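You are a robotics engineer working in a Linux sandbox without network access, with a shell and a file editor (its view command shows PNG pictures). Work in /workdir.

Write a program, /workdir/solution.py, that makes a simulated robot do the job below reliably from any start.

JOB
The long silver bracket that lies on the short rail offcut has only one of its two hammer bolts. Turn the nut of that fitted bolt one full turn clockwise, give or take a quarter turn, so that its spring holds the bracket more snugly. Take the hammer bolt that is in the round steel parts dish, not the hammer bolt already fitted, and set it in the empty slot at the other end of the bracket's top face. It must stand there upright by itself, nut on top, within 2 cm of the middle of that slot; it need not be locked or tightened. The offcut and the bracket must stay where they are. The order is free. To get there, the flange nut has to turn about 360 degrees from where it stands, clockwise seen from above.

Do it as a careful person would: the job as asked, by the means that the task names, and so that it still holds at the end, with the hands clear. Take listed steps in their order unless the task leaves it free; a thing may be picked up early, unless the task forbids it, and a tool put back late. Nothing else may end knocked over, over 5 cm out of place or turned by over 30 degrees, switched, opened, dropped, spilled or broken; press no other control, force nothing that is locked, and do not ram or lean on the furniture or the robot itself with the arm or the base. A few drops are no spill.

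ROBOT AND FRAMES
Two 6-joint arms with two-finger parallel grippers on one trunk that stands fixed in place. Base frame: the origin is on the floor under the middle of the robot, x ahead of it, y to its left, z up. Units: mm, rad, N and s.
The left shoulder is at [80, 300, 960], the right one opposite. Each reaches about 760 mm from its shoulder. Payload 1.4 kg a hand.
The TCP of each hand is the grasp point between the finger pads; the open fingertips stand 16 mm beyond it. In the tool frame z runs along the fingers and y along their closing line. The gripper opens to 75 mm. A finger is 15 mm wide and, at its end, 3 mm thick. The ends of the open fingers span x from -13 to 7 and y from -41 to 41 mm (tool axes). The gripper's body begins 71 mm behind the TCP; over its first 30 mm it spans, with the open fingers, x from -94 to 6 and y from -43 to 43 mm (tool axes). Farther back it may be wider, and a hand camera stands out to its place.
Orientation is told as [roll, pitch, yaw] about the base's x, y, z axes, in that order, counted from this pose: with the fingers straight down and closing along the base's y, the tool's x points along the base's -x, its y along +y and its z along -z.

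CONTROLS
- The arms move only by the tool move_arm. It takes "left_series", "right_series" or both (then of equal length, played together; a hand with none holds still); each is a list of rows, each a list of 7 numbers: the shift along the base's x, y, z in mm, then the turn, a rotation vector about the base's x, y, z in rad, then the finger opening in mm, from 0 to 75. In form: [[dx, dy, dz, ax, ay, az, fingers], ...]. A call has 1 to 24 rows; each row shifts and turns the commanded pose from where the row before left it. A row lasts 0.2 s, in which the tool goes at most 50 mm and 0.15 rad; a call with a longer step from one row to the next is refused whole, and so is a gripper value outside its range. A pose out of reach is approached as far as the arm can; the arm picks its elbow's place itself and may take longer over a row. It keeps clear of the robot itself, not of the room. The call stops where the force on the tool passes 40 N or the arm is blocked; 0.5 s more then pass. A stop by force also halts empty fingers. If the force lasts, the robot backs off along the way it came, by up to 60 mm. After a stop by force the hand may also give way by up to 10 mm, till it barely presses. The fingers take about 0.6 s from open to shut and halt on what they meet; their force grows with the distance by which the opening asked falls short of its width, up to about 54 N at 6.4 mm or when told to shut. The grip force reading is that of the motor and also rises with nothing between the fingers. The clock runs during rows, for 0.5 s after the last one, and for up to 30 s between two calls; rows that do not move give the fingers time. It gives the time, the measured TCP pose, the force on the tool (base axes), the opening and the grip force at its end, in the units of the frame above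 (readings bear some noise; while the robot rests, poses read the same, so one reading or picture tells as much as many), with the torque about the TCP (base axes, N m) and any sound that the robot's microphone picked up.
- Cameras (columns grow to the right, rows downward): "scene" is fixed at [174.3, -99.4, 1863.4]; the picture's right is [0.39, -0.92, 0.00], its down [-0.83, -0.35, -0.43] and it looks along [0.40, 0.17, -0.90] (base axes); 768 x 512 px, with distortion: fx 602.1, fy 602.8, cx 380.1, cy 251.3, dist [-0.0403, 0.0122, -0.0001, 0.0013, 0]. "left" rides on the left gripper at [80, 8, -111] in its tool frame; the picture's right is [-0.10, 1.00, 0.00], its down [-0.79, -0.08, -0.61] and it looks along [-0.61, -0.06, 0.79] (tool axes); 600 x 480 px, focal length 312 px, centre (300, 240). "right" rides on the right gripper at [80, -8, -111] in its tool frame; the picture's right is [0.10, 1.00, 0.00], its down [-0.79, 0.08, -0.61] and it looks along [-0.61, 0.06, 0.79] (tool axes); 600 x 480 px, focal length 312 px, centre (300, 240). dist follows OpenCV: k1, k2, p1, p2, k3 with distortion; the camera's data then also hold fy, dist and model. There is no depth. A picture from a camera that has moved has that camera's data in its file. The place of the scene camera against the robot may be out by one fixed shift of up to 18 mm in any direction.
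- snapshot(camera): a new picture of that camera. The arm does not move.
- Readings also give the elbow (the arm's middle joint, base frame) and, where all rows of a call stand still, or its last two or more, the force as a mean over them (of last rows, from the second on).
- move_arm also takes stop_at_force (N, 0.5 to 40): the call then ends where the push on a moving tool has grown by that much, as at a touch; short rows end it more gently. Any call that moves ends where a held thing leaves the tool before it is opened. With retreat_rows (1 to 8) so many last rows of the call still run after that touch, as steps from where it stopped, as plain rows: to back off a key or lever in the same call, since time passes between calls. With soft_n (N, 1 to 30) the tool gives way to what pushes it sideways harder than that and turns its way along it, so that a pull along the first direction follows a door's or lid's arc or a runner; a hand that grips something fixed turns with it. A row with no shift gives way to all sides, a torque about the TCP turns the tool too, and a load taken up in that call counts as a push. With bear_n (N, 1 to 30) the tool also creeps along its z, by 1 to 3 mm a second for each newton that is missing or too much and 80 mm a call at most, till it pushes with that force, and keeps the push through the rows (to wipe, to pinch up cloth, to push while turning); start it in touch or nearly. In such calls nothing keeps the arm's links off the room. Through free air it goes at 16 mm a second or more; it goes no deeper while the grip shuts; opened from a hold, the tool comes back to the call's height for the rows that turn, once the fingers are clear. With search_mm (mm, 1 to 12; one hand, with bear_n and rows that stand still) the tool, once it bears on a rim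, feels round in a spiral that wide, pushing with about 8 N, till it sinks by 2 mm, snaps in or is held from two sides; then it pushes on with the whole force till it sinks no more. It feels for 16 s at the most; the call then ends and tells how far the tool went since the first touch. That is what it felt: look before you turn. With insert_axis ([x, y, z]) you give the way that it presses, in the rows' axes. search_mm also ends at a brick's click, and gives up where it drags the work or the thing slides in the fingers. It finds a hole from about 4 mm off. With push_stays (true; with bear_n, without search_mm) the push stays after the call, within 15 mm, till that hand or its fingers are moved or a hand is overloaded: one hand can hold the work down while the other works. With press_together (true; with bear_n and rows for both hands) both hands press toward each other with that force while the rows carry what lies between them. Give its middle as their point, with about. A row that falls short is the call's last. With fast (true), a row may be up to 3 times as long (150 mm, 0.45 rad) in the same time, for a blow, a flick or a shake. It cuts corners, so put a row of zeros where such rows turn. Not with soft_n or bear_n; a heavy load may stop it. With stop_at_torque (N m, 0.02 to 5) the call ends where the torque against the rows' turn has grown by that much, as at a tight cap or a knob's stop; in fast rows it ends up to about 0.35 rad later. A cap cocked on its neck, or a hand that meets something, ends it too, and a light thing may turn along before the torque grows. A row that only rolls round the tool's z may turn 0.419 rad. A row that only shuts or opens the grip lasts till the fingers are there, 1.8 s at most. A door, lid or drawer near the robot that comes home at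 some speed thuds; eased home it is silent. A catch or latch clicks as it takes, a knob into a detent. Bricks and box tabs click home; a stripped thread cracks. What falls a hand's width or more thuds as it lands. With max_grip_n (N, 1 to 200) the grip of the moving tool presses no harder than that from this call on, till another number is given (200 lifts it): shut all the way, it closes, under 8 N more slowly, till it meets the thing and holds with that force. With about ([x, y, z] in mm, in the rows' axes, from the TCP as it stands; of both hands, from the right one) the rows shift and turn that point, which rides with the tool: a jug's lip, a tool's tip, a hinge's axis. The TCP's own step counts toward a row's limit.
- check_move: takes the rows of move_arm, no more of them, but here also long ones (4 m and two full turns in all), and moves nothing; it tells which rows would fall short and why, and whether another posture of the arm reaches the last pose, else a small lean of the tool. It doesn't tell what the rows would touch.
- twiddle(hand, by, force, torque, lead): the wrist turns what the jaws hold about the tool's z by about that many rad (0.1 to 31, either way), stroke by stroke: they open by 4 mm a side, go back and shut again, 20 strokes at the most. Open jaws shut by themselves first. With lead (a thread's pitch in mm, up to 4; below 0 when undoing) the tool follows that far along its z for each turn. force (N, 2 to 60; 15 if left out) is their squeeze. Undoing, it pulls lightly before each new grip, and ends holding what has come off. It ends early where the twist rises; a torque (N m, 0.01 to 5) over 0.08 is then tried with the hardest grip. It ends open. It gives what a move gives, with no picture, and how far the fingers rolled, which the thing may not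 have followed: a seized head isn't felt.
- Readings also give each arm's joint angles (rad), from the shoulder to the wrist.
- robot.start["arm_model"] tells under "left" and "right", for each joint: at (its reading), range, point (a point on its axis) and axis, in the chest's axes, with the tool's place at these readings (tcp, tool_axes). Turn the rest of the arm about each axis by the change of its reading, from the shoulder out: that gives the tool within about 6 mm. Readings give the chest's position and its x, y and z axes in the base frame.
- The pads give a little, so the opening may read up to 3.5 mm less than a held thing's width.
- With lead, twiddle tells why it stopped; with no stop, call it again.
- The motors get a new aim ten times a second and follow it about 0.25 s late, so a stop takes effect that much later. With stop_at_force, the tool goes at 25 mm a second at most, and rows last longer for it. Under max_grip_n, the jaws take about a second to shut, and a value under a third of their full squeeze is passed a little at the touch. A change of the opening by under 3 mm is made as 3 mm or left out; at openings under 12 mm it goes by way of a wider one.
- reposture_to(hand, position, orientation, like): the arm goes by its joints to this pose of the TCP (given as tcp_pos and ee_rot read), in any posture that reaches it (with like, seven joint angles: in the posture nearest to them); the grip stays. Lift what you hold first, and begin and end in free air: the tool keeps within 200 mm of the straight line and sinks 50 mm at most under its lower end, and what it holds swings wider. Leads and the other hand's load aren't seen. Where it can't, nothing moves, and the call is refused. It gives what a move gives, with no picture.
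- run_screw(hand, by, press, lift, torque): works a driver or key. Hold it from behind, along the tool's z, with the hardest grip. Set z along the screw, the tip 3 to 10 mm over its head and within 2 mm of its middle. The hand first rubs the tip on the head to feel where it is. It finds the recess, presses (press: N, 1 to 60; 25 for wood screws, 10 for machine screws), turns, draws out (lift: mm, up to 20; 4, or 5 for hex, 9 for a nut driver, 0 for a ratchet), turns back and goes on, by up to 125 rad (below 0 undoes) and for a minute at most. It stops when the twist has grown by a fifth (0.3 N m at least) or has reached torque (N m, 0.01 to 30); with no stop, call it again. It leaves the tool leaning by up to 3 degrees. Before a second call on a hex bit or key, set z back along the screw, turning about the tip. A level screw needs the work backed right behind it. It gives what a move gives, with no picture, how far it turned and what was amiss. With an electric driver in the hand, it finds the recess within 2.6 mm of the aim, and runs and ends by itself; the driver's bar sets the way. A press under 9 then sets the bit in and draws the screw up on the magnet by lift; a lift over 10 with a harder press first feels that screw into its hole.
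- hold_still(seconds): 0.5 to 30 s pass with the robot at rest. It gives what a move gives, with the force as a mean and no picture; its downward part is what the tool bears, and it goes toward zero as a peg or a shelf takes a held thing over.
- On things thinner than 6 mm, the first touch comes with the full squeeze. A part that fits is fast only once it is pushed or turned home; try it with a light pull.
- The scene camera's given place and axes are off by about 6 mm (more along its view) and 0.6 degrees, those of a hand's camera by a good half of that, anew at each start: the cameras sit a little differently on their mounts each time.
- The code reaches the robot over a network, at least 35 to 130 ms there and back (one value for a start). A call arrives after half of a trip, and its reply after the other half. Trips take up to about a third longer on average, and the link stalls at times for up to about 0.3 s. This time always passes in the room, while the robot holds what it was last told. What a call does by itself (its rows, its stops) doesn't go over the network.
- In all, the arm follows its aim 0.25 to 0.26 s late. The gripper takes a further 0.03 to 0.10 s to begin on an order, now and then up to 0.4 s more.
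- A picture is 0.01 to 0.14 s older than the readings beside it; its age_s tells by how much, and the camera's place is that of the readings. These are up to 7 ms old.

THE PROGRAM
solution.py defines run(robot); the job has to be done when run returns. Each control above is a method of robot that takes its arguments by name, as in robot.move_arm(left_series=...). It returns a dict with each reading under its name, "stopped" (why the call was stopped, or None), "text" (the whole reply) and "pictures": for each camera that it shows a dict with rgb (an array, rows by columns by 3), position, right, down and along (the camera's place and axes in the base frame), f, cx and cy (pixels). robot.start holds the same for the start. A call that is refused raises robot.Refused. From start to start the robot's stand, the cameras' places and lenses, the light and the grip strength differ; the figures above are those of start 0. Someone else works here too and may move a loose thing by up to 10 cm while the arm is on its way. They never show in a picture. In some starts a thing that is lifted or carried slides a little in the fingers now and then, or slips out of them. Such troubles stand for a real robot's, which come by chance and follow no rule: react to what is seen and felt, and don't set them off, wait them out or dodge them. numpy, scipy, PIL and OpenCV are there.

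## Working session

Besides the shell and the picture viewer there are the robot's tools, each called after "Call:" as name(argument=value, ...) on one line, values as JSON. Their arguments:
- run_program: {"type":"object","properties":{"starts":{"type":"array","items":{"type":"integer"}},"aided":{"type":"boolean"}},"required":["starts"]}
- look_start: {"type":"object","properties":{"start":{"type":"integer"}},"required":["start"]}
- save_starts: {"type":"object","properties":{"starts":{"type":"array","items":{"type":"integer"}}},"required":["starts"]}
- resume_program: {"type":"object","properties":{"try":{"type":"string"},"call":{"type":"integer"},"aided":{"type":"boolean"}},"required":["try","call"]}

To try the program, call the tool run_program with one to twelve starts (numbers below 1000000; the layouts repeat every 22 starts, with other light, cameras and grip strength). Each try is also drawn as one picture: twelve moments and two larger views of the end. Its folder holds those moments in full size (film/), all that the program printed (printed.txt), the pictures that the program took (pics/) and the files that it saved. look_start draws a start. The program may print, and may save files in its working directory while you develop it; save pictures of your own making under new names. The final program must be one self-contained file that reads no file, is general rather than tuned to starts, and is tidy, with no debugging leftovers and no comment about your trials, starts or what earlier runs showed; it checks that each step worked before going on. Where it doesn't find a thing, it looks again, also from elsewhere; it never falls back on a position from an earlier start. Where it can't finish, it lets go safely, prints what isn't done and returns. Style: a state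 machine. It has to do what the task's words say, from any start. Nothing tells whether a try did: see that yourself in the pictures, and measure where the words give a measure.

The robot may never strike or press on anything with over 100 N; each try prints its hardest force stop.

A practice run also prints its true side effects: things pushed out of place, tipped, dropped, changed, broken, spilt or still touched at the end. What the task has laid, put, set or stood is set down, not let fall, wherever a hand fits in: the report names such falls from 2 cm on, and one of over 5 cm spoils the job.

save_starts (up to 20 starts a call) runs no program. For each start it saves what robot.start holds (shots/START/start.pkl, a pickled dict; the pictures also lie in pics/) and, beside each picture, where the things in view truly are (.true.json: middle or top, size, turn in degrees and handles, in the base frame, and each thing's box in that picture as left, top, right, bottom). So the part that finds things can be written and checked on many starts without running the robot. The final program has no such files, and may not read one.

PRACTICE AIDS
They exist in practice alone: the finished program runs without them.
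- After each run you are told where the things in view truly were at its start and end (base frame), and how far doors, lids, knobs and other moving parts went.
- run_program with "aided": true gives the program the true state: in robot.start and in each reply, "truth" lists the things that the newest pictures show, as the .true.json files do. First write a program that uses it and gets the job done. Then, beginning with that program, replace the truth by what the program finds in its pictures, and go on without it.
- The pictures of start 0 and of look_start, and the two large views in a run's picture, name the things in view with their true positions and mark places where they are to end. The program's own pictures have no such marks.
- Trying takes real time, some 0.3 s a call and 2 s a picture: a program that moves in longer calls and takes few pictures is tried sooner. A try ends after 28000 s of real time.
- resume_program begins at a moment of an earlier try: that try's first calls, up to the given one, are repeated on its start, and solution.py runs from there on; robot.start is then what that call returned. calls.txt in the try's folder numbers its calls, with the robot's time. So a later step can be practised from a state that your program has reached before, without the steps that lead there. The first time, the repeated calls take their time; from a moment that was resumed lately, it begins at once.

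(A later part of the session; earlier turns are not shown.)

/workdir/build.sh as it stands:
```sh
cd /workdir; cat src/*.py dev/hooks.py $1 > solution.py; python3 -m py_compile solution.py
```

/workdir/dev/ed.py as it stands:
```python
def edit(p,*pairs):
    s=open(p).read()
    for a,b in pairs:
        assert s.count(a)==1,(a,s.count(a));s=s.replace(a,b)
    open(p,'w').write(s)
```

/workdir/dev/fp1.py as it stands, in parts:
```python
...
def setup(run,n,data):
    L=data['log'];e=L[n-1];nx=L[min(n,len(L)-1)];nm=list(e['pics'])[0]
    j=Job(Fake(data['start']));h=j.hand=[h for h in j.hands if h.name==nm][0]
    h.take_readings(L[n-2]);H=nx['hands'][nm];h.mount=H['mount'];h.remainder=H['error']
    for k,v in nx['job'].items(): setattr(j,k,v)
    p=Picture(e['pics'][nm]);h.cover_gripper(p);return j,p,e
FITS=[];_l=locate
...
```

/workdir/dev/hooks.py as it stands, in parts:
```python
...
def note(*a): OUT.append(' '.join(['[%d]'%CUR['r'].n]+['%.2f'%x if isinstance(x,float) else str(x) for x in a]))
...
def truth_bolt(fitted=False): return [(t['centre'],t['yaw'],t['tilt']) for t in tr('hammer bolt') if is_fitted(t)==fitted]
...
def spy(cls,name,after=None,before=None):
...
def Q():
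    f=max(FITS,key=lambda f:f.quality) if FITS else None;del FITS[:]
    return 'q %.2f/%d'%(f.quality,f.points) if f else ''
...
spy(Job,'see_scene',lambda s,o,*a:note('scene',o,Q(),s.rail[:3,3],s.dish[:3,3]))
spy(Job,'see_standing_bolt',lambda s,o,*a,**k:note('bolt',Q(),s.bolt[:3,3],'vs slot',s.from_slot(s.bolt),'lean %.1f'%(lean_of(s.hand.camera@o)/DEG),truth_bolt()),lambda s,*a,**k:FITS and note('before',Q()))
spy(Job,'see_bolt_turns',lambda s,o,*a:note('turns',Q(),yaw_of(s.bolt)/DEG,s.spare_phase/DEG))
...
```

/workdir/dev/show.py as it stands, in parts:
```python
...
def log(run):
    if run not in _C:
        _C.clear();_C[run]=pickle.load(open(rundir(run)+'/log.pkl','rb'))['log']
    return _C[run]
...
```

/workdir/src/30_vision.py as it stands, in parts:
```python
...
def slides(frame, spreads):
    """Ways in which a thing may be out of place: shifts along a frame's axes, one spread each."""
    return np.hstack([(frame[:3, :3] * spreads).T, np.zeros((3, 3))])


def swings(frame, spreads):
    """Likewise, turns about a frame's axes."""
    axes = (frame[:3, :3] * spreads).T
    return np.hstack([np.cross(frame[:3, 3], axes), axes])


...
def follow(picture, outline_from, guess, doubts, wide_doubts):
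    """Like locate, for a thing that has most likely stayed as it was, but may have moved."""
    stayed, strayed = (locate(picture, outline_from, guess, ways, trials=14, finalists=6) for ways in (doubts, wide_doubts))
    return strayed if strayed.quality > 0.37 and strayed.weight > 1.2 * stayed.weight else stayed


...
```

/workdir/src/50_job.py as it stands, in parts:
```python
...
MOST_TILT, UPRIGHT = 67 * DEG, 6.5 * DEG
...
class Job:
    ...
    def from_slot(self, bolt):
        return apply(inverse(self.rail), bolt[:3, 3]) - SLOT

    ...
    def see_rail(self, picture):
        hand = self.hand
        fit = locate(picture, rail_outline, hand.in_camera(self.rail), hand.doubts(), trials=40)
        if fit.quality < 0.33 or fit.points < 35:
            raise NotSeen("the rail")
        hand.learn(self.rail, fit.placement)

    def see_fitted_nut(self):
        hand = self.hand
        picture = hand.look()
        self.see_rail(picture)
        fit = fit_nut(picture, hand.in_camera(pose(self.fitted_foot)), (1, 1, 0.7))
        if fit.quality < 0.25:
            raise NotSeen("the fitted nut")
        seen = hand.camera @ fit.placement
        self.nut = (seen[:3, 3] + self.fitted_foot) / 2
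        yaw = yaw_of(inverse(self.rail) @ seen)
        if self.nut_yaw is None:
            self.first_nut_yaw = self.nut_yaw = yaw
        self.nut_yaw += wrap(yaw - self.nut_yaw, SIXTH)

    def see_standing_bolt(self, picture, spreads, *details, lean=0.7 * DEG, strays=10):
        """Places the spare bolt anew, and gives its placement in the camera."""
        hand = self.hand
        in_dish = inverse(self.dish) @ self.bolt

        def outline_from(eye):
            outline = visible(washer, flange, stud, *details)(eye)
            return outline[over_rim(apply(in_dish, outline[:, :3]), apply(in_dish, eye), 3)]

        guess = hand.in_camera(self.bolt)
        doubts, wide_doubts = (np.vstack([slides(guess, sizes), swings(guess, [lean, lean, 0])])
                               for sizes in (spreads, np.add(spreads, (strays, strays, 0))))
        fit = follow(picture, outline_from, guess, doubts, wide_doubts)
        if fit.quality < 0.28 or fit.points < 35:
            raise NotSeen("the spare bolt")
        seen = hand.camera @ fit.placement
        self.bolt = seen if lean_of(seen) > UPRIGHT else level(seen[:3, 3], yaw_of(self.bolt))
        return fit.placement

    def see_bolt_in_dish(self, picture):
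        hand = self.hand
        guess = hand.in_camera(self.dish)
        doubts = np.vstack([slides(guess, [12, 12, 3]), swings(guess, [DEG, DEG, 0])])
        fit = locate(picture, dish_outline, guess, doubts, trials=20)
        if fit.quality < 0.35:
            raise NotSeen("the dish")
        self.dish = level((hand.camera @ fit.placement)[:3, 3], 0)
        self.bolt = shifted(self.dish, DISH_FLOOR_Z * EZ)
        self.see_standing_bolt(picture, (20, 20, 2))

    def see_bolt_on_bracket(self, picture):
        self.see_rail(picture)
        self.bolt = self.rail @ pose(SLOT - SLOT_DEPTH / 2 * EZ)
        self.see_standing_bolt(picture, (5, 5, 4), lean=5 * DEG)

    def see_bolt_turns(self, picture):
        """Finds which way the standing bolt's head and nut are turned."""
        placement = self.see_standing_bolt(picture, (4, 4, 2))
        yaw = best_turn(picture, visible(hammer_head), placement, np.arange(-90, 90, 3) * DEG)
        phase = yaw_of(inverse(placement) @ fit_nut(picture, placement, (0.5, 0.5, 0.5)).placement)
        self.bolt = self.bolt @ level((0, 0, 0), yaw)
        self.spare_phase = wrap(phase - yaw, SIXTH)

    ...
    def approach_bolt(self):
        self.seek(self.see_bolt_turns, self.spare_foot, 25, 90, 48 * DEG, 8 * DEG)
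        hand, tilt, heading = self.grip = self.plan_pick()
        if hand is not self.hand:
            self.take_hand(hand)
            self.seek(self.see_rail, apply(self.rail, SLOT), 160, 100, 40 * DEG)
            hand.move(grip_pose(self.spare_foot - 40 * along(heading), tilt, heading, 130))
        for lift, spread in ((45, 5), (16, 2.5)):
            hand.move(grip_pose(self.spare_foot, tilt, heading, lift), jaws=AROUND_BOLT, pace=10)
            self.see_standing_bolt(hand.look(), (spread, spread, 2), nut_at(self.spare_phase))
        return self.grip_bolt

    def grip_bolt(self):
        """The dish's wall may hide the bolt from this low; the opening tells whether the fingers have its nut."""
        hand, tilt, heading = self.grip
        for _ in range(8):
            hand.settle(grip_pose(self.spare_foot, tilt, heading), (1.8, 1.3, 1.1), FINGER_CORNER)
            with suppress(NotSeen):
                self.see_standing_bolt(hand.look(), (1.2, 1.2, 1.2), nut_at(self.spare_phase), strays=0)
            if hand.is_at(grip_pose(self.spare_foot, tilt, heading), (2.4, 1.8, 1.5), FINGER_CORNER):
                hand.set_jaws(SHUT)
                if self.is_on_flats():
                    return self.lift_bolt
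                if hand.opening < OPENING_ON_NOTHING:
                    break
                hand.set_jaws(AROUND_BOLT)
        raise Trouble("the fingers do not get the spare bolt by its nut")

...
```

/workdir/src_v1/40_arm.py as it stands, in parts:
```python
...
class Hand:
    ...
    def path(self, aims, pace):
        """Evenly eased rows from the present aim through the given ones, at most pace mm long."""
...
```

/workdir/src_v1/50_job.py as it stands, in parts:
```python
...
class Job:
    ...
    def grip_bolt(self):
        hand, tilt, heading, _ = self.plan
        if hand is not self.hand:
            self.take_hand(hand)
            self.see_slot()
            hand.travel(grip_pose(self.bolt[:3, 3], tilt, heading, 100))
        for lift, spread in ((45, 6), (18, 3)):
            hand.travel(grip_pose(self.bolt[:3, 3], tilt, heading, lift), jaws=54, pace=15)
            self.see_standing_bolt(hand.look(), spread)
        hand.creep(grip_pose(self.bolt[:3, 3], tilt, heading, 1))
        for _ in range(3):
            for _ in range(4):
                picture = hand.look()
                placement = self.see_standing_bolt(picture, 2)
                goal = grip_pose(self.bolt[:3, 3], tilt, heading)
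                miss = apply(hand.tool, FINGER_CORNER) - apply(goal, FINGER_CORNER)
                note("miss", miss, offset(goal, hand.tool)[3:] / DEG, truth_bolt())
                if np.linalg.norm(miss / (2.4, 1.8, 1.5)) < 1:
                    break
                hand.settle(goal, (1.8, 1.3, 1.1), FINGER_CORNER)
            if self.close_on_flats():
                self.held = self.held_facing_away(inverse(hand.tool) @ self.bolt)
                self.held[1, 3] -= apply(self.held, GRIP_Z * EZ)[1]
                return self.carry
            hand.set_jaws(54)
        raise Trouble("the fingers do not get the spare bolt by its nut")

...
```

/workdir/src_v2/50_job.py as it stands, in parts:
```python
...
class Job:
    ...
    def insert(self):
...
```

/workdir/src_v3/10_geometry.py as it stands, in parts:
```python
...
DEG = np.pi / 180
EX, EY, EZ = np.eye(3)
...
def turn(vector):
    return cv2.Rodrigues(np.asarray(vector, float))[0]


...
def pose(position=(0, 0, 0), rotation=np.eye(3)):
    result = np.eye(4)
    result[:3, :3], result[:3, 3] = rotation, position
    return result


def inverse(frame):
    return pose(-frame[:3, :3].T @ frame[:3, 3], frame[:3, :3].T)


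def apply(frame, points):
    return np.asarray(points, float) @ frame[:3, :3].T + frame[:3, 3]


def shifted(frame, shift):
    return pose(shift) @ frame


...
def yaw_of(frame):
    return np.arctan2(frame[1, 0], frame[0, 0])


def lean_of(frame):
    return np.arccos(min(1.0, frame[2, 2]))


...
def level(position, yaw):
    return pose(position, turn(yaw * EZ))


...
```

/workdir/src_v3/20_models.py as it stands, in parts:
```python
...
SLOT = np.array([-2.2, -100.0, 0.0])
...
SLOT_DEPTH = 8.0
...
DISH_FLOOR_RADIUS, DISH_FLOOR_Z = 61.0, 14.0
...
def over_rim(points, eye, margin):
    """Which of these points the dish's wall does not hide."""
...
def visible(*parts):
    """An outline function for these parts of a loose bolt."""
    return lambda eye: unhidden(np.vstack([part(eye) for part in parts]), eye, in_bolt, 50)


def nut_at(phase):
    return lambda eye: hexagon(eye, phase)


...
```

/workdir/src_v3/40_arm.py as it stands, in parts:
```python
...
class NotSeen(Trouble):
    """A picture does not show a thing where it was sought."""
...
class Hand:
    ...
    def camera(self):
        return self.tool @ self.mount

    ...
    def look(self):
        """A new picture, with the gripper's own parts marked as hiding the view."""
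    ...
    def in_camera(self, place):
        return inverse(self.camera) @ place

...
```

View /workdir/v/a.png

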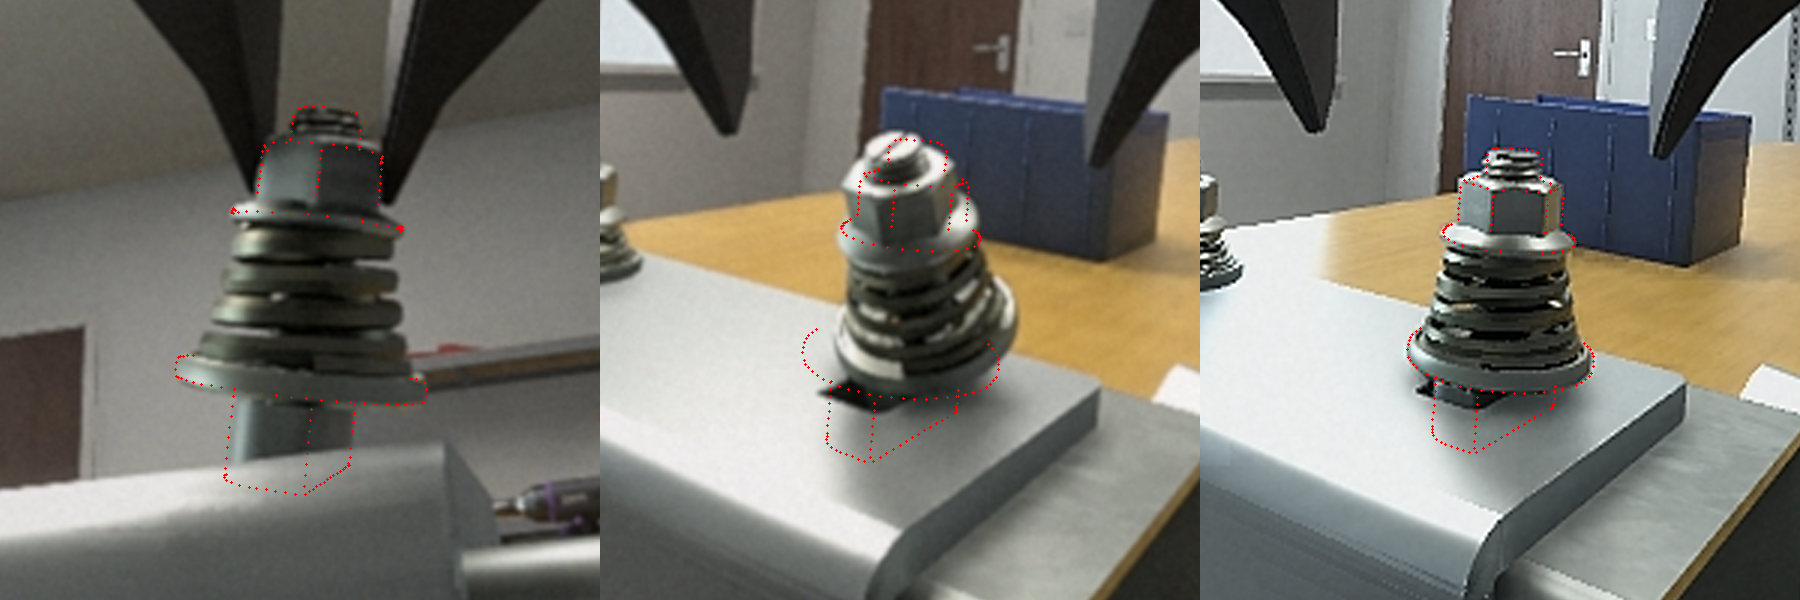

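```bash
cd /workdir && python3 - <<'EOF'
import sys;sys.path.insert(0,'dev')
from ed import edit
s=open('src/50_job.py').read()
a=s.index("    def see_standing_bolt(");b=s.index("    def see_bolt_in_dish(")
s=s[:a]+'''    def fit_standing_bolt(self, picture, bolt, spreads, *details, lean=0.7 * DEG, strays=10):
        in_dish = inverse(self.dish) @ bolt

        def outline_from(eye):
            outline = visible(washer, flange, stud, *details)(eye)
            return outline[over_rim(apply(in_dish, outline[:, :3]), apply(in_dish, eye), 3)]

        guess = self.hand.in_camera(bolt)
        doubts, wide_doubts = (np.vstack([slides(guess, sizes), swings(guess, [lean, lean, 0])])
                               for sizes in (spreads, np.add(spreads, (strays, strays, 0))))
        return follow(picture, outline_from, guess, doubts, wide_doubts)

    def place_bolt(self, fit, least_quality):
        if fit.quality < least_quality or fit.points < 35:
            raise NotSeen("the spare bolt")
        seen = self.hand.camera @ fit.placement
        self.bolt = seen if lean_of(seen) > UPRIGHT else level(seen[:3, 3], yaw_of(seen))

    def see_standing_bolt(self, picture, spread, strays=10):
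        """Places the spare bolt anew from close by."""
        spreads = (spread, spread, min(spread, 2))
        self.place_bolt(self.fit_standing_bolt(picture, self.bolt, spreads, nut_at(self.spare_phase), strays=strays), 0.28)

'''+s[b:]
open('src/50_job.py','w').write(s)
edit('src/50_job.py',
("""        self.bolt = shifted(self.dish, DISH_FLOOR_Z * EZ)
        self.see_standing_bolt(picture, (20, 20, 2))
""","""        self.place_bolt(self.fit_standing_bolt(picture, shifted(self.dish, DISH_FLOOR_Z * EZ), (12, 12, 2)), 0.36)
"""),
("""        self.see_rail(picture)
        self.bolt = self.rail @ pose(SLOT - SLOT_DEPTH / 2 * EZ)
        self.see_standing_bolt(picture, (5, 5, 4), lean=5 * DEG)
""","""        \"\"\"The bolt may stand in the slot or on the top, or lean with either end of its head on the slot's rim.\"\"\"
        self.see_rail(picture)
        stances = [((0, 0, -SLOT_DEPTH), 0), ((0, 0, 0), 0), ((7, 0, -3), -19 * DEG), ((-7, 0, -3), 19 * DEG)]
        fits = (self.fit_standing_bolt(picture, self.rail @ pose(SLOT + foot, turn(lean * EY)), (4, 3, 2), lean=3.5 * DEG)
                for foot, lean in stances)
        self.place_bolt(max(fits, key=lambda fit: fit.weight), 0.36)
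"""),
("""        placement = self.see_standing_bolt(picture, (4, 4, 2))
""","""        fit = self.fit_standing_bolt(picture, self.bolt, (4, 4, 2))
        self.place_bolt(fit, 0.36)
        placement = fit.placement
"""),
("self.see_standing_bolt(hand.look(), (spread, spread, 2), nut_at(self.spare_phase))","self.see_standing_bolt(hand.look(), spread)"),
("self.see_standing_bolt(hand.look(), (1.2, 1.2, 1.2), nut_at(self.spare_phase), strays=0)","self.see_standing_bolt(hand.look(), 1.2, strays=0)"),
("tilt, heading, 130))","tilt, heading, 40 - self.from_slot(self.bolt)[2]))"))
edit('dev/hooks.py',
("spy(Job,'see_standing_bolt',lambda s,o,*a,**k:note('bolt',Q(),s.bolt[:3,3],'vs slot',s.from_slot(s.bolt),'lean %.1f'%(lean_of(s.hand.camera@o)/DEG),truth_bolt()),lambda s,*a,**k:FITS and note('before',Q()))",
"spy(Job,'place_bolt',lambda s,o,f,*a,**k:note('bolt','q %.2f/%d'%(f.quality,f.points),Q() and s.bolt[:3,3],'vs slot',s.from_slot(s.bolt),'lean %.1f'%(lean_of(s.hand.camera@f.placement)/DEG),truth_bolt()))"))
EOF
cat > dev/fp2.py <<'EOF'
from fp1 import *
for d in sum((sorted(glob.glob('/workdir/runs/%s*'%a)) for a in sys.argv[1:]),[]):
    data=pickle.load(open(d+'/log.pkl','rb'));L=data['log']
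    for n in [e['n'] for e in L if e['call']=='snapshot' and e['state']=='check_bolt' and 'scene' not in e['pics']][-1:]:
        j,p,e=setup(d,n,data);j.see_rail=lambda p:None;del FITS[:];t=time.time()
        try: j.see_bolt_on_bracket(p);r='%s lean %.1f'%(j.from_slot(j.bolt),lean_of(j.hand.camera@max(FITS,key=lambda f:f.weight).placement)/DEG)
        except NotSeen: r='NOT SEEN'
        print(d.split('/')[-1],n,r,' '.join('%.2f'%f.quality for f in FITS),'%.1fs'%(time.time()-t),flush=True)
EOF
cd dev && python3 fp2.py 026 025 024
```

```text
026_start44 100 [ 3.51 11.36  0.76] lean 1.0 0.21 0.36 0.42 0.54 0.28 0.29 0.31 0.27 0.7s
026_start47 133 [-2.04 -1.5  -7.3 ] lean 2.5 0.59 0.59 0.59 0.28 0.28 0.26 0.32 0.27 0.7s
026_start50 77 [-1.45 -1.25 -7.21] lean 1.1 0.52 0.53 0.52 0.24 0.26 0.26 0.29 0.33 0.7s
026_start66 120 [-1.19 -1.17 -7.26] lean 1.2 0.55 0.55 0.55 0.26 0.25 0.24 0.25 0.29 0.7s
026_start69 52 [11.42 -0.17 -2.82] lean 24.0 0.29 0.27 0.30 0.28 0.51 0.52 0.27 0.38 0.7s
025_start11000 129 [-0.66 -0.66 -7.25] lean 0.8 0.58 0.58 0.58 0.31 0.24 0.22 0.25 0.19 0.7s
025_start11003 136 [ 0.43  0.25 -7.51] lean 0.2 0.48 0.48 0.47 0.47 0.25 0.25 0.27 0.28 0.7s
025_start11006 169 [-1.85 -1.45 -7.2 ] lean 0.7 0.50 0.50 0.49 0.27 0.26 0.24 0.27 0.26 0.7s
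025_start220000 213 [ 0.09 -0.38 -7.52] lean 0.0 0.46 0.46 0.46 0.17 0.21 0.14 0.23 0.27 0.7s
025_start220003 136 [-0.59 -0.5  -7.73] lean 2.1 0.50 0.50 0.37 0.25 0.24 0.25 0.29 0.36 0.7s
025_start220006 134 [-0.99 -0.89 -7.28] lean 0.2 0.45 0.45 0.44 0.30 0.22 0.21 0.24 0.29 0.7s
025_start44 124 [-1.17 -1.28 -7.22] lean 1.5 0.57 0.57 0.57 0.30 0.25 0.11 0.28 0.25 0.7s
025_start47 124 [-2.4  -1.05 -7.16] lean 2.3 0.59 0.60 0.59 0.39 0.28 0.28 0.34 0.24 0.7s
025_start50 196 [-1.87 -1.53 -7.19] lean 1.4 0.51 0.51 0.50 0.27 0.25 0.25 0.35 0.33 0.7s
025_start66 135 [-0.89 -0.9  -7.35] lean 1.3 0.52 0.52 0.52 0.30 0.24 0.20 0.23 0.28 0.7s
025_start69 138 [-0.75 -0.73 -7.68] lean 2.0 0.50 0.50 0.49 0.23 0.25 0.21 0.29 0.33 0.7s
025_start72 133 [-1.11 -0.86 -7.19] lean 0.0 0.47 0.47 0.46 0.22 0.17 0.15 0.24 0.30 0.7s
024_start26 124 [-0.4  -0.75 -7.74] lean 1.8 0.56 0.56 0.56 0.32 0.35 0.35 0.31 0.28 0.7s
024_start27 128 [-1.12 -0.82 -7.28] lean 1.8 0.49 0.49 0.41 0.32 0.31 0.26 0.25 0.23 0.7s
024_start29 133 [-0.78 -0.58 -8.02] lean 2.2 0.49 0.49 0.48 0.23 0.23 0.23 0.25 0.22 0.7s
024_start30 135 [-1.67 -0.9  -7.41] lean 1.9 0.49 0.49 0.39 0.37 0.27 0.23 0.24 0.22 0.7s
024_start31 141 [-0.98 -0.36 -7.68] lean 2.6 0.57 0.57 0.56 0.35 0.32 0.33 0.27 0.32 0.7s
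024_start32 130 [-1.43 -0.41 -7.4 ] lean 2.8 0.55 0.54 0.52 0.37 0.34 0.32 0.28 0.24 0.7s
024_start33 130 [-0.65 -0.27 -7.92] lean 2.6 0.51 0.51 0.41 0.31 0.26 0.25 0.26 0.18 0.7s
024_start34 125 [-1.23 -0.93 -7.71] lean 2.1 0.52 0.52 0.37 0.30 0.34 0.33 0.27 0.22 0.7s
024_start35 123 [-1.16 -0.73 -7.88] lean 2.3 0.49 0.49 0.47 0.32 0.27 0.26 0.27 0.28 0.7s
024_start36 124 [-1.37 -0.47 -7.89] lean 2.3 0.45 0.45 0.38 0.32 0.26 0.23 0.27 0.24 0.7s
024_start37 126 [-1.43 -0.65 -7.47] lean 2.4 0.58 0.58 0.56 0.34 0.32 0.32 0.28 0.28 0.7s
024_start38 126 [-0.85 -0.85 -7.96] lean 2.0 0.51 0.51 0.34 0.28 0.27 0.26 0.23 0.14 0.7s
```

```bash
cd /workdir && echo "lean lean top top" > dev/faults.txt; rm -rf dev/taken; mkdir dev/taken; sh build.sh dev/fault.py && echo ok
```

```text
ok
```

Call:
run_program(starts=[69,26,44,27])

```text
start 69: the program ran to its end; ended at 370 s after 239 calls; force stops 0; side effects: none; picture: runs/027_start69/film.png
truly, at the start (base frame, mm): flange nut middle [585.0, 212.0, 976.0], turned to 0.0 degrees (shut 0.0, open 1438.0); hammer bolt middle [610.0, -70.0, 890.0], turned 180.0 degrees; long bracket middle [569.0, 162.0, 916.0], turned 90.0 degrees; rail offcut middle [585.0, 212.0, 900.0], turned 90.0 degrees; hammer bolt middle [585.0, 212.0, 962.0], turned -180.0 degrees; sprung washer middle [585.0, 212.0, 961.0], slid to 11.0 (shut 0.0, open 18.0); sprung washer middle [610.0, -70.0, 878.0], slid to -0.0 (shut 0.0, open 18.0); flange nut middle [610.0, -70.0, 904.0], turned to 0.0 degrees (shut 0.0, open 1438.0); steel parts dish middle [610.0, -70.0, 871.0], turned 180.0 degrees; ring spanner middle [797.0, 304.0, 854.0], turned -168.0 degrees; marker pen middle [810.0, 220.0, 859.0], turned -155.0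 degrees; short bracket middle [770.0, 80.0, 856.0], turned -110.0 degrees
truly, at the end (base frame, mm): flange nut middle [585.0, 212.0, 976.0], turned to 0.0 degrees (shut 0.0, open 1438.0); hammer bolt middle [583.0, 104.0, 979.0], turned -173.0 degrees; long bracket middle [569.0, 162.0, 916.0], turned 90.0 degrees; rail offcut middle [585.0, 212.0, 900.0], turned 90.0 degrees; hammer bolt middle [585.0, 212.0, 962.0], turned -180.0 degrees; sprung washer middle [585.0, 212.0, 961.0], slid to 11.0 (shut 0.0, open 18.0); sprung washer middle [583.0, 109.0, 969.0], slid to -0.0 (shut 0.0, open 18.0); flange nut middle [583.0, 97.0, 992.0], turned to 0.0 degrees (shut 0.0, open 1438.0); ring spanner middle [797.0, 304.0, 854.0], turned -168.0 degrees; steel parts dish middle [610.0, -70.0, 871.0], turned -180.0 degrees; marker pen middle [810.0, 220.0, 859.0], turned -155.0 degrees; short bracket middle [770.0, 80.0, 856.0], turned -110.0 degrees
truly, parts that move: flange nut turns from 0 (shut) to 1438 (open) degrees: 0 at the start, 0 to 0 on the way, 0 at the end; sprung washer slides from 0 (shut) to 18 (open) mm: 11 at the start, -0 to 11 on the way, -0 at the end; flange nut turns from 0 (shut) to 1438 (open) degrees: 0 at the start, 0 to 0 on the way, 0 at the end; flange nut turns from 0 (shut) to 1438 (open) degrees: -0 at the start, -0 to -0 on the way, -0 at the end; flange nut turns from 0 (shut) to 1438 (open) degrees: 0 at the start, 0 to 0 on the way, 0 at the end; flange nut turns from 0 (shut) to 1438 (open) degrees: 0 at the start, 0 to 0 on the way, 0 at the end; flange nut turns from 0 (shut) to 1438 (open) degrees: 0 at the start, 0 to 0 on the way, 0 at the end; flange nut turns from 0 (shut) to 1438 (open) degrees: 0 at the start, 0 to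 0 on the way, 0 at the end
FAULT lean
Trouble: the spare bolt is not seen
Trouble: the spare bolt is not seen
Trouble: the spare bolt is not seen
Trouble: the spare bolt is not seen
Trouble: the spare bolt is not seen
Trouble: the spare bolt is not seen
Not done: standing the spare bolt in the empty slot

start 26: the program ran to its end; ended at 256 s after 157 calls; force stops 0; side effects: none; picture: runs/027_start26/film.png
truly, at the start (base frame, mm): flange nut middle [535.0, 112.0, 976.0], turned to 0.0 degrees (shut 0.0, open 1438.0); hammer bolt middle [560.0, -170.0, 890.0], turned 180.0 degrees; long bracket middle [519.0, 62.0, 916.0], turned 90.0 degrees; sprung washer middle [560.0, -170.0, 878.0], slid to -0.0 (shut 0.0, open 18.0); flange nut middle [560.0, -170.0, 904.0], turned to 0.0 degrees (shut 0.0, open 1438.0); steel parts dish middle [560.0, -170.0, 871.0], turned 180.0 degrees; rail offcut middle [535.0, 112.0, 900.0], turned 90.0 degrees; hammer bolt middle [535.0, 112.0, 962.0], turned -180.0 degrees; sprung washer middle [535.0, 112.0, 961.0], slid to 11.0 (shut 0.0, open 18.0); short bracket middle [720.0, -20.0, 856.0], turned -110.0 degrees
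truly, at the end (base frame, mm): flange nut middle [535.0, 112.0, 976.0], turned to 0.0 degrees (shut 0.0, open 1438.0); hammer bolt middle [533.0, 12.0, 976.0], turned -179.0 degrees; long bracket middle [519.0, 62.0, 916.0], turned 90.0 degrees; rail offcut middle [535.0, 112.0, 900.0], turned 90.0 degrees; hammer bolt middle [535.0, 112.0, 962.0], turned -180.0 degrees; sprung washer middle [535.0, 112.0, 961.0], slid to 11.0 (shut 0.0, open 18.0); steel parts dish middle [560.0, -170.0, 871.0], turned -180.0 degrees; sprung washer middle [533.0, 12.0, 964.0], slid to -0.0 (shut 0.0, open 18.0); flange nut middle [533.0, 12.0, 990.0], turned to 0.0 degrees (shut 0.0, open 1438.0)
truly, parts that move: flange nut turns from 0 (shut) to 1438 (open) degrees: 0 at the start, 0 to 0 on the way, 0 at the end; sprung washer slides from 0 (shut) to 18 (open) mm: -0 at the start, -0 to 11 on the way, -0 at the end; flange nut turns from 0 (shut) to 1438 (open) degrees: 0 at the start, 0 to 0 on the way, 0 at the end; flange nut turns from 0 (shut) to 1438 (open) degrees: 0 at the start, 0 to 0 on the way, 0 at the end; flange nut turns from 0 (shut) to 1438 (open) degrees: 0 at the start, 0 to 0 on the way, 0 at the end; flange nut turns from 0 (shut) to 1438 (open) degrees: 0 at the start, 0 to 0 on the way, 0 at the end; flange nut turns from 0 (shut) to 1438 (open) degrees: 0 at the start, 0 to 0 on the way, 0 at the end; flange nut turns from 0 (shut) to 1438 (open) degrees: 0 at the start, 0 to 0 on the way, 0 at the end
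FAULT lean
Trouble: the bolt's head does not go into the slot
Trouble: the bolt's head does not go into the slot

start 44: the program ran to its end; ended at 150 s after 90 calls; force stops 0; side effects: none; picture: runs/027_start44/film.png
truly, at the start (base frame, mm): flange nut middle [585.0, 212.0, 976.0], turned to 0.0 degrees (shut 0.0, open 1438.0); hammer bolt middle [610.0, -70.0, 890.0], turned 180.0 degrees; long bracket middle [569.0, 162.0, 916.0], turned 90.0 degrees; rail offcut middle [585.0, 212.0, 900.0], turned 90.0 degrees; hammer bolt middle [585.0, 212.0, 962.0], turned -180.0 degrees; sprung washer middle [585.0, 212.0, 961.0], slid to 11.0 (shut 0.0, open 18.0); sprung washer middle [610.0, -70.0, 878.0], slid to -0.0 (shut 0.0, open 18.0); flange nut middle [610.0, -70.0, 904.0], turned to 0.0 degrees (shut 0.0, open 1438.0); steel parts dish middle [610.0, -70.0, 871.0], turned 180.0 degrees; ring spanner middle [797.0, 304.0, 854.0], turned -168.0 degrees; marker pen middle [810.0, 220.0, 859.0], turned -155.0 degrees; short bracket middle [770.0, 80.0, 856.0], turned -110.0 degrees
truly, at the end (base frame, mm): flange nut middle [585.0, 212.0, 976.0], turned to 0.0 degrees (shut 0.0, open 1438.0); hammer bolt middle [582.0, 113.0, 976.0], turned -179.0 degrees; long bracket middle [569.0, 162.0, 916.0], turned 90.0 degrees; sprung washer middle [585.0, 212.0, 961.0], slid to 11.0 (shut 0.0, open 18.0); hammer bolt middle [585.0, 212.0, 962.0], turned 180.0 degrees; rail offcut middle [585.0, 212.0, 900.0], turned 90.0 degrees; flange nut middle [582.0, 113.0, 990.0], turned to 0.0 degrees (shut 0.0, open 1438.0); sprung washer middle [582.0, 113.0, 964.0], slid to -0.0 (shut 0.0, open 18.0); steel parts dish middle [610.0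, -70.0, 871.0], turned -180.0 degrees
truly, parts that move: flange nut turns from 0 (shut) to 1438 (open) degrees: 0 at the start, 0 to 0 on the way, 0 at the end; sprung washer slides from 0 (shut) to 18 (open) mm: 11 at the start, -0 to 11 on the way, -0 at the end; flange nut turns from 0 (shut) to 1438 (open) degrees: 0 at the start, 0 to 0 on the way, -0 at the end; flange nut turns from 0 (shut) to 1438 (open) degrees: 0 at the start, 0 to 0 on the way, 0 at the end; flange nut turns from 0 (shut) to 1438 (open) degrees: 0 at the start, 0 to 0 on the way, 0 at the end; flange nut turns from 0 (shut) to 1438 (open) degrees: 0 at the start, 0 to 0 on the way, 0 at the end; flange nut turns from 0 (shut) to 1438 (open) degrees: 0 at the start, 0 to 0 on the way, 0 at the end; flange nut turns from 0 (shut) to 1438 (open) degrees: 0 at the start, 0 to 0 on the way, 0 at the end
FAULT top

start 27: the program ran to its end; ended at 148 s after 91 calls; force stops 0; side effects: none; picture: runs/027_start27/film.png
truly, at the start (base frame, mm): flange nut middle [535.0, 162.0, 976.0], turned to 0.0 degrees (shut 0.0, open 1438.0); hammer bolt middle [560.0, -120.0, 890.0], turned 180.0 degrees; long bracket middle [519.0, 112.0, 916.0], turned 90.0 degrees; sprung washer middle [560.0, -120.0, 878.0], slid to -0.0 (shut 0.0, open 18.0); flange nut middle [560.0, -120.0, 904.0], turned to 0.0 degrees (shut 0.0, open 1438.0); steel parts dish middle [560.0, -120.0, 871.0], turned 180.0 degrees; rail offcut middle [535.0, 162.0, 900.0], turned 90.0 degrees; hammer bolt middle [535.0, 162.0, 962.0], turned -180.0 degrees; sprung washer middle [535.0, 162.0, 961.0], slid to 11.0 (shut 0.0, open 18.0); ring spanner middle [747.0, 254.0, 854.0], turned -168.0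 degrees
truly, at the end (base frame, mm): flange nut middle [535.0, 162.0, 976.0], turned to 0.0 degrees (shut 0.0, open 1438.0); hammer bolt middle [532.0, 63.0, 976.0], turned -179.0 degrees; long bracket middle [519.0, 112.0, 916.0], turned 90.0 degrees; sprung washer middle [535.0, 162.0, 961.0], slid to 11.0 (shut 0.0, open 18.0); hammer bolt middle [535.0, 162.0, 962.0], turned 180.0 degrees; rail offcut middle [535.0, 162.0, 900.0], turned 90.0 degrees; flange nut middle [532.0, 63.0, 990.0], turned to 0.0 degrees (shut 0.0, open 1438.0); sprung washer middle [532.0, 63.0, 964.0], slid to -0.0 (shut 0.0, open 18.0); steel parts dish middle [560.0, -120.0, 871.0], turned 180.0 degrees
truly, parts that move: flange nut turns from 0 (shut) to 1438 (open) degrees: 0 at the start, 0 to 0 on the way, 0 at the end; sprung washer slides from 0 (shut) to 18 (open) mm: -0 at the start, -0 to 11 on the way, -0 at the end; flange nut turns from 0 (shut) to 1438 (open) degrees: 0 at the start, 0 to 0 on the way, 0 at the end; flange nut turns from 0 (shut) to 1438 (open) degrees: 0 at the start, 0 to 0 on the way, 0 at the end; flange nut turns from 0 (shut) to 1438 (open) degrees: 0 at the start, 0 to 0 on the way, 0 at the end; flange nut turns from 0 (shut) to 1438 (open) degrees: 0 at the start, 0 to 0 on the way, 0 at the end; flange nut turns from 0 (shut) to 1438 (open) degrees: 0 at the start, 0 to 0 on the way, 0 at the end; flange nut turns from 0 (shut) to 1438 (open) degrees: 0 at the start, 0 to 0 on the way, 0 at the end
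FAULT top
```

```bash
cd /workdir && for s in 69 26; do echo "# $s"; grep -E "==|bolt q|TROUBLE|settle F|jaws 0|plan|turns|held|AT SLOT" runs/027_start$s/notes.txt | sed -n '/release_bolt/,$p' | cut -c1-110 | head -$((s==69?22:52)); done
```

```text
# 69
[47] == release_bolt
[50] == check_bolt
[53] TROUBLE in place_bolt the spare bolt is not seen q 0.35/67
[56] TROUBLE in place_bolt the spare bolt is not seen q 0.36/76
[59] TROUBLE in place_bolt the spare bolt is not seen q 0.29/84
[59] == find_bolt
[65] TROUBLE in place_bolt the spare bolt is not seen q 0.58/95
[68] TROUBLE in place_bolt the spare bolt is not seen q 0.64/80
[71] TROUBLE in place_bolt the spare bolt is not seen q 0.59/67
[71] == recover
[74] == survey
[77] == check_bolt
[85] TROUBLE in place_bolt the spare bolt is not seen q 0.28/84
[88] TROUBLE in place_bolt the spare bolt is not seen q 0.36/76
[91] TROUBLE in place_bolt the spare bolt is not seen q 0.29/84
[91] == find_bolt
[97] TROUBLE in place_bolt the spare bolt is not seen q 0.57/96
[100] TROUBLE in place_bolt the spare bolt is not seen q 0.66/81
[103] TROUBLE in place_bolt the spare bolt is not seen q 0.62/67
[103] == recover
[106] == survey
[109] == check_bolt
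# 26
[44] == release_bolt
[47] == check_bolt
[50] bolt q 0.55/84 [545.9   20.25 967.43] vs slot [ 8.63  0.91 -1.53] lean 21.5 []
[50] == approach_bolt
[53] bolt q 0.50/84 [545.93  20.79 966.38] vs slot [ 8.66  1.45 -2.58] lean 21.2 []
[53] turns q 0.44/92 -22.66 -27.35
[53] plan right 62.00 9.99
[56] bolt q 0.56/121 [543.59  22.32 967.99] vs slot [ 6.31  2.96 -0.97] lean 21.5 []
[59] bolt q 0.52/131 [544.54  22.61 967.43] vs slot [ 7.26  3.26 -1.53] lean 21.7 []
[59] == grip_bolt
[67] bolt q 0.48/125 [545.36  22.23 967.7 ] vs slot [ 8.08  2.89 -1.26] lean 21.6 []
[68] jaws 0 16.90 [-1.7, -1.0, 0.4] [0.11, -0.05, 0.01] []
[68] == lift_bolt
[71] held q 0.40/145 [ 9.64 -0.25 13.71] [-3.06  0.32  2.4 ] 16.70 []
[71] == carry_bolt
[74] held q 0.44/150 [ 9.48 -0.35 14.1 ] [ 0.23 -0.27  0.63] 16.70 []
[74] AT SLOT [-34.78  -0.35  22.16] [-0.96 10.76 28.06] [ 7.57 -7.36 -0.87] [-3.6, -1.6, -2.6] [0.01, -0.04, -
[74] == aim_bolt
[77] held q 0.41/147 [ 9.39 -0.37 14.24] [ 0.19 -0.12  0.4 ] 16.70 []
[77] AT SLOT [-12.63  -2.52   5.42] [21.2   8.83 10.78] [ 6.87 -6.66 -0.59] [-5.0, -2.8, -4.1] [-0.05, 0.01, -
[78] == insert_bolt
[82] held q 0.46/130 [ 8.83 -0.07 14.56] [-1.65  6.2   4.18] 16.70 []
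[82] AT SLOT [-17.26  -0.59   1.97] [16.95 10.78  0.29] [ 2.52  3.68 -1.15] [-5.5, -3.8, 0.3] [0.09, -0.05, 0.
[82] TROUBLE in insert_bolt the bolt's head does not go into the slot 
[82] == recover
[83] == carry_bolt
[87] held q 0.42/150 [ 8.89 -0.08 14.33] [-0.11  0.07 -0.04] 16.70 []
[87] AT SLOT [-36.89  -1.28  20.38] [-3.28 10.52 26.22] [ 6.98 -7.41  0.23] [2.7, 1.2, 0.3] [-0.01, 0.1, 0.0]
[87] == aim_bolt
[90] held q 0.44/150 [ 8.92 -0.07 14.26] [-0.08 -0.04 -0.  ] 16.70 []
[90] AT SLOT [-11.69  -0.28   7.47] [21.89 11.66 13.26] [ 6.93 -7.34  0.44] [-4.4, -2.2, -1.9] [-0.02, -0.01, 
[91] == insert_bolt
[95] held q 0.45/130 [ 9.17 -0.01 13.99] [-0.48 -0.98  0.2 ] 16.70 []
[95] AT SLOT [-15.47  -0.04  -0.77] [18.39 12.12  2.23] [ 3.31 -3.88  0.38] [-5.6, -4.2, -0.1] [0.1, 0.01, 0.0
[95] TROUBLE in insert_bolt the bolt's head does not go into the slot 
[95] == recover
[96] == put_bolt_back
[102] == survey
[105] == find_bolt
[113] bolt q 0.64/84 [ 567.1  -166.14  874.69] vs slot [  30.64 -185.37  -94.28] lean 0.0 []
[113] == approach_bolt
[116] bolt q 0.58/84 [ 567.51 -164.77  874.39] vs slot [  31.04 -184.01  -94.58] lean 0.0 []
[116] turns q 0.50/91 21.00 11.74
[116] plan right 48.00 32.74
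[119] bolt q 0.55/125 [ 568.22 -163.73  874.49] vs slot [  31.75 -182.96  -94.48] lean 0.0 []
[123] bolt q 0.56/125 [ 566.68 -162.28  874.31] vs slot [  30.21 -181.52  -94.66] lean 0.0 []
[123] == grip_bolt
[131] bolt q 0.55/125 [ 566.44 -161.75  874.54] vs slot [  29.96 -180.99  -94.43] lean 0.0 []
[132] jaws 0 16.70 [-0.8, -1.2, 2.2] [0.04, 0.07, 0.04] []
[132] == lift_bolt
[135] held q 0.43/141 [ 5.67 -0.19 15.7 ] [ 1.04 -3.2   0.29] 16.70 []
[135] == carry_bolt
```

```bash
cd /workdir && ls && ls src && wc -l src/*.py && cat build.sh
```

```text
__pycache__
build.sh
dev
pics
runs
shots
solution.py
src
src_v0
src_v1
src_v2
src_v3
start0
v
00_head.py
10_geometry.py
20_models.py
30_vision.py
40_arm.py
50_job.py
   12 src/00_head.py
   74 src/10_geometry.py
  207 src/20_models.py
  249 src/30_vision.py
  271 src/40_arm.py
  501 src/50_job.py
 1314 total
cd /workdir; cat src/*.py dev/hooks.py $1 > solution.py; python3 -m py_compile solution.py
```

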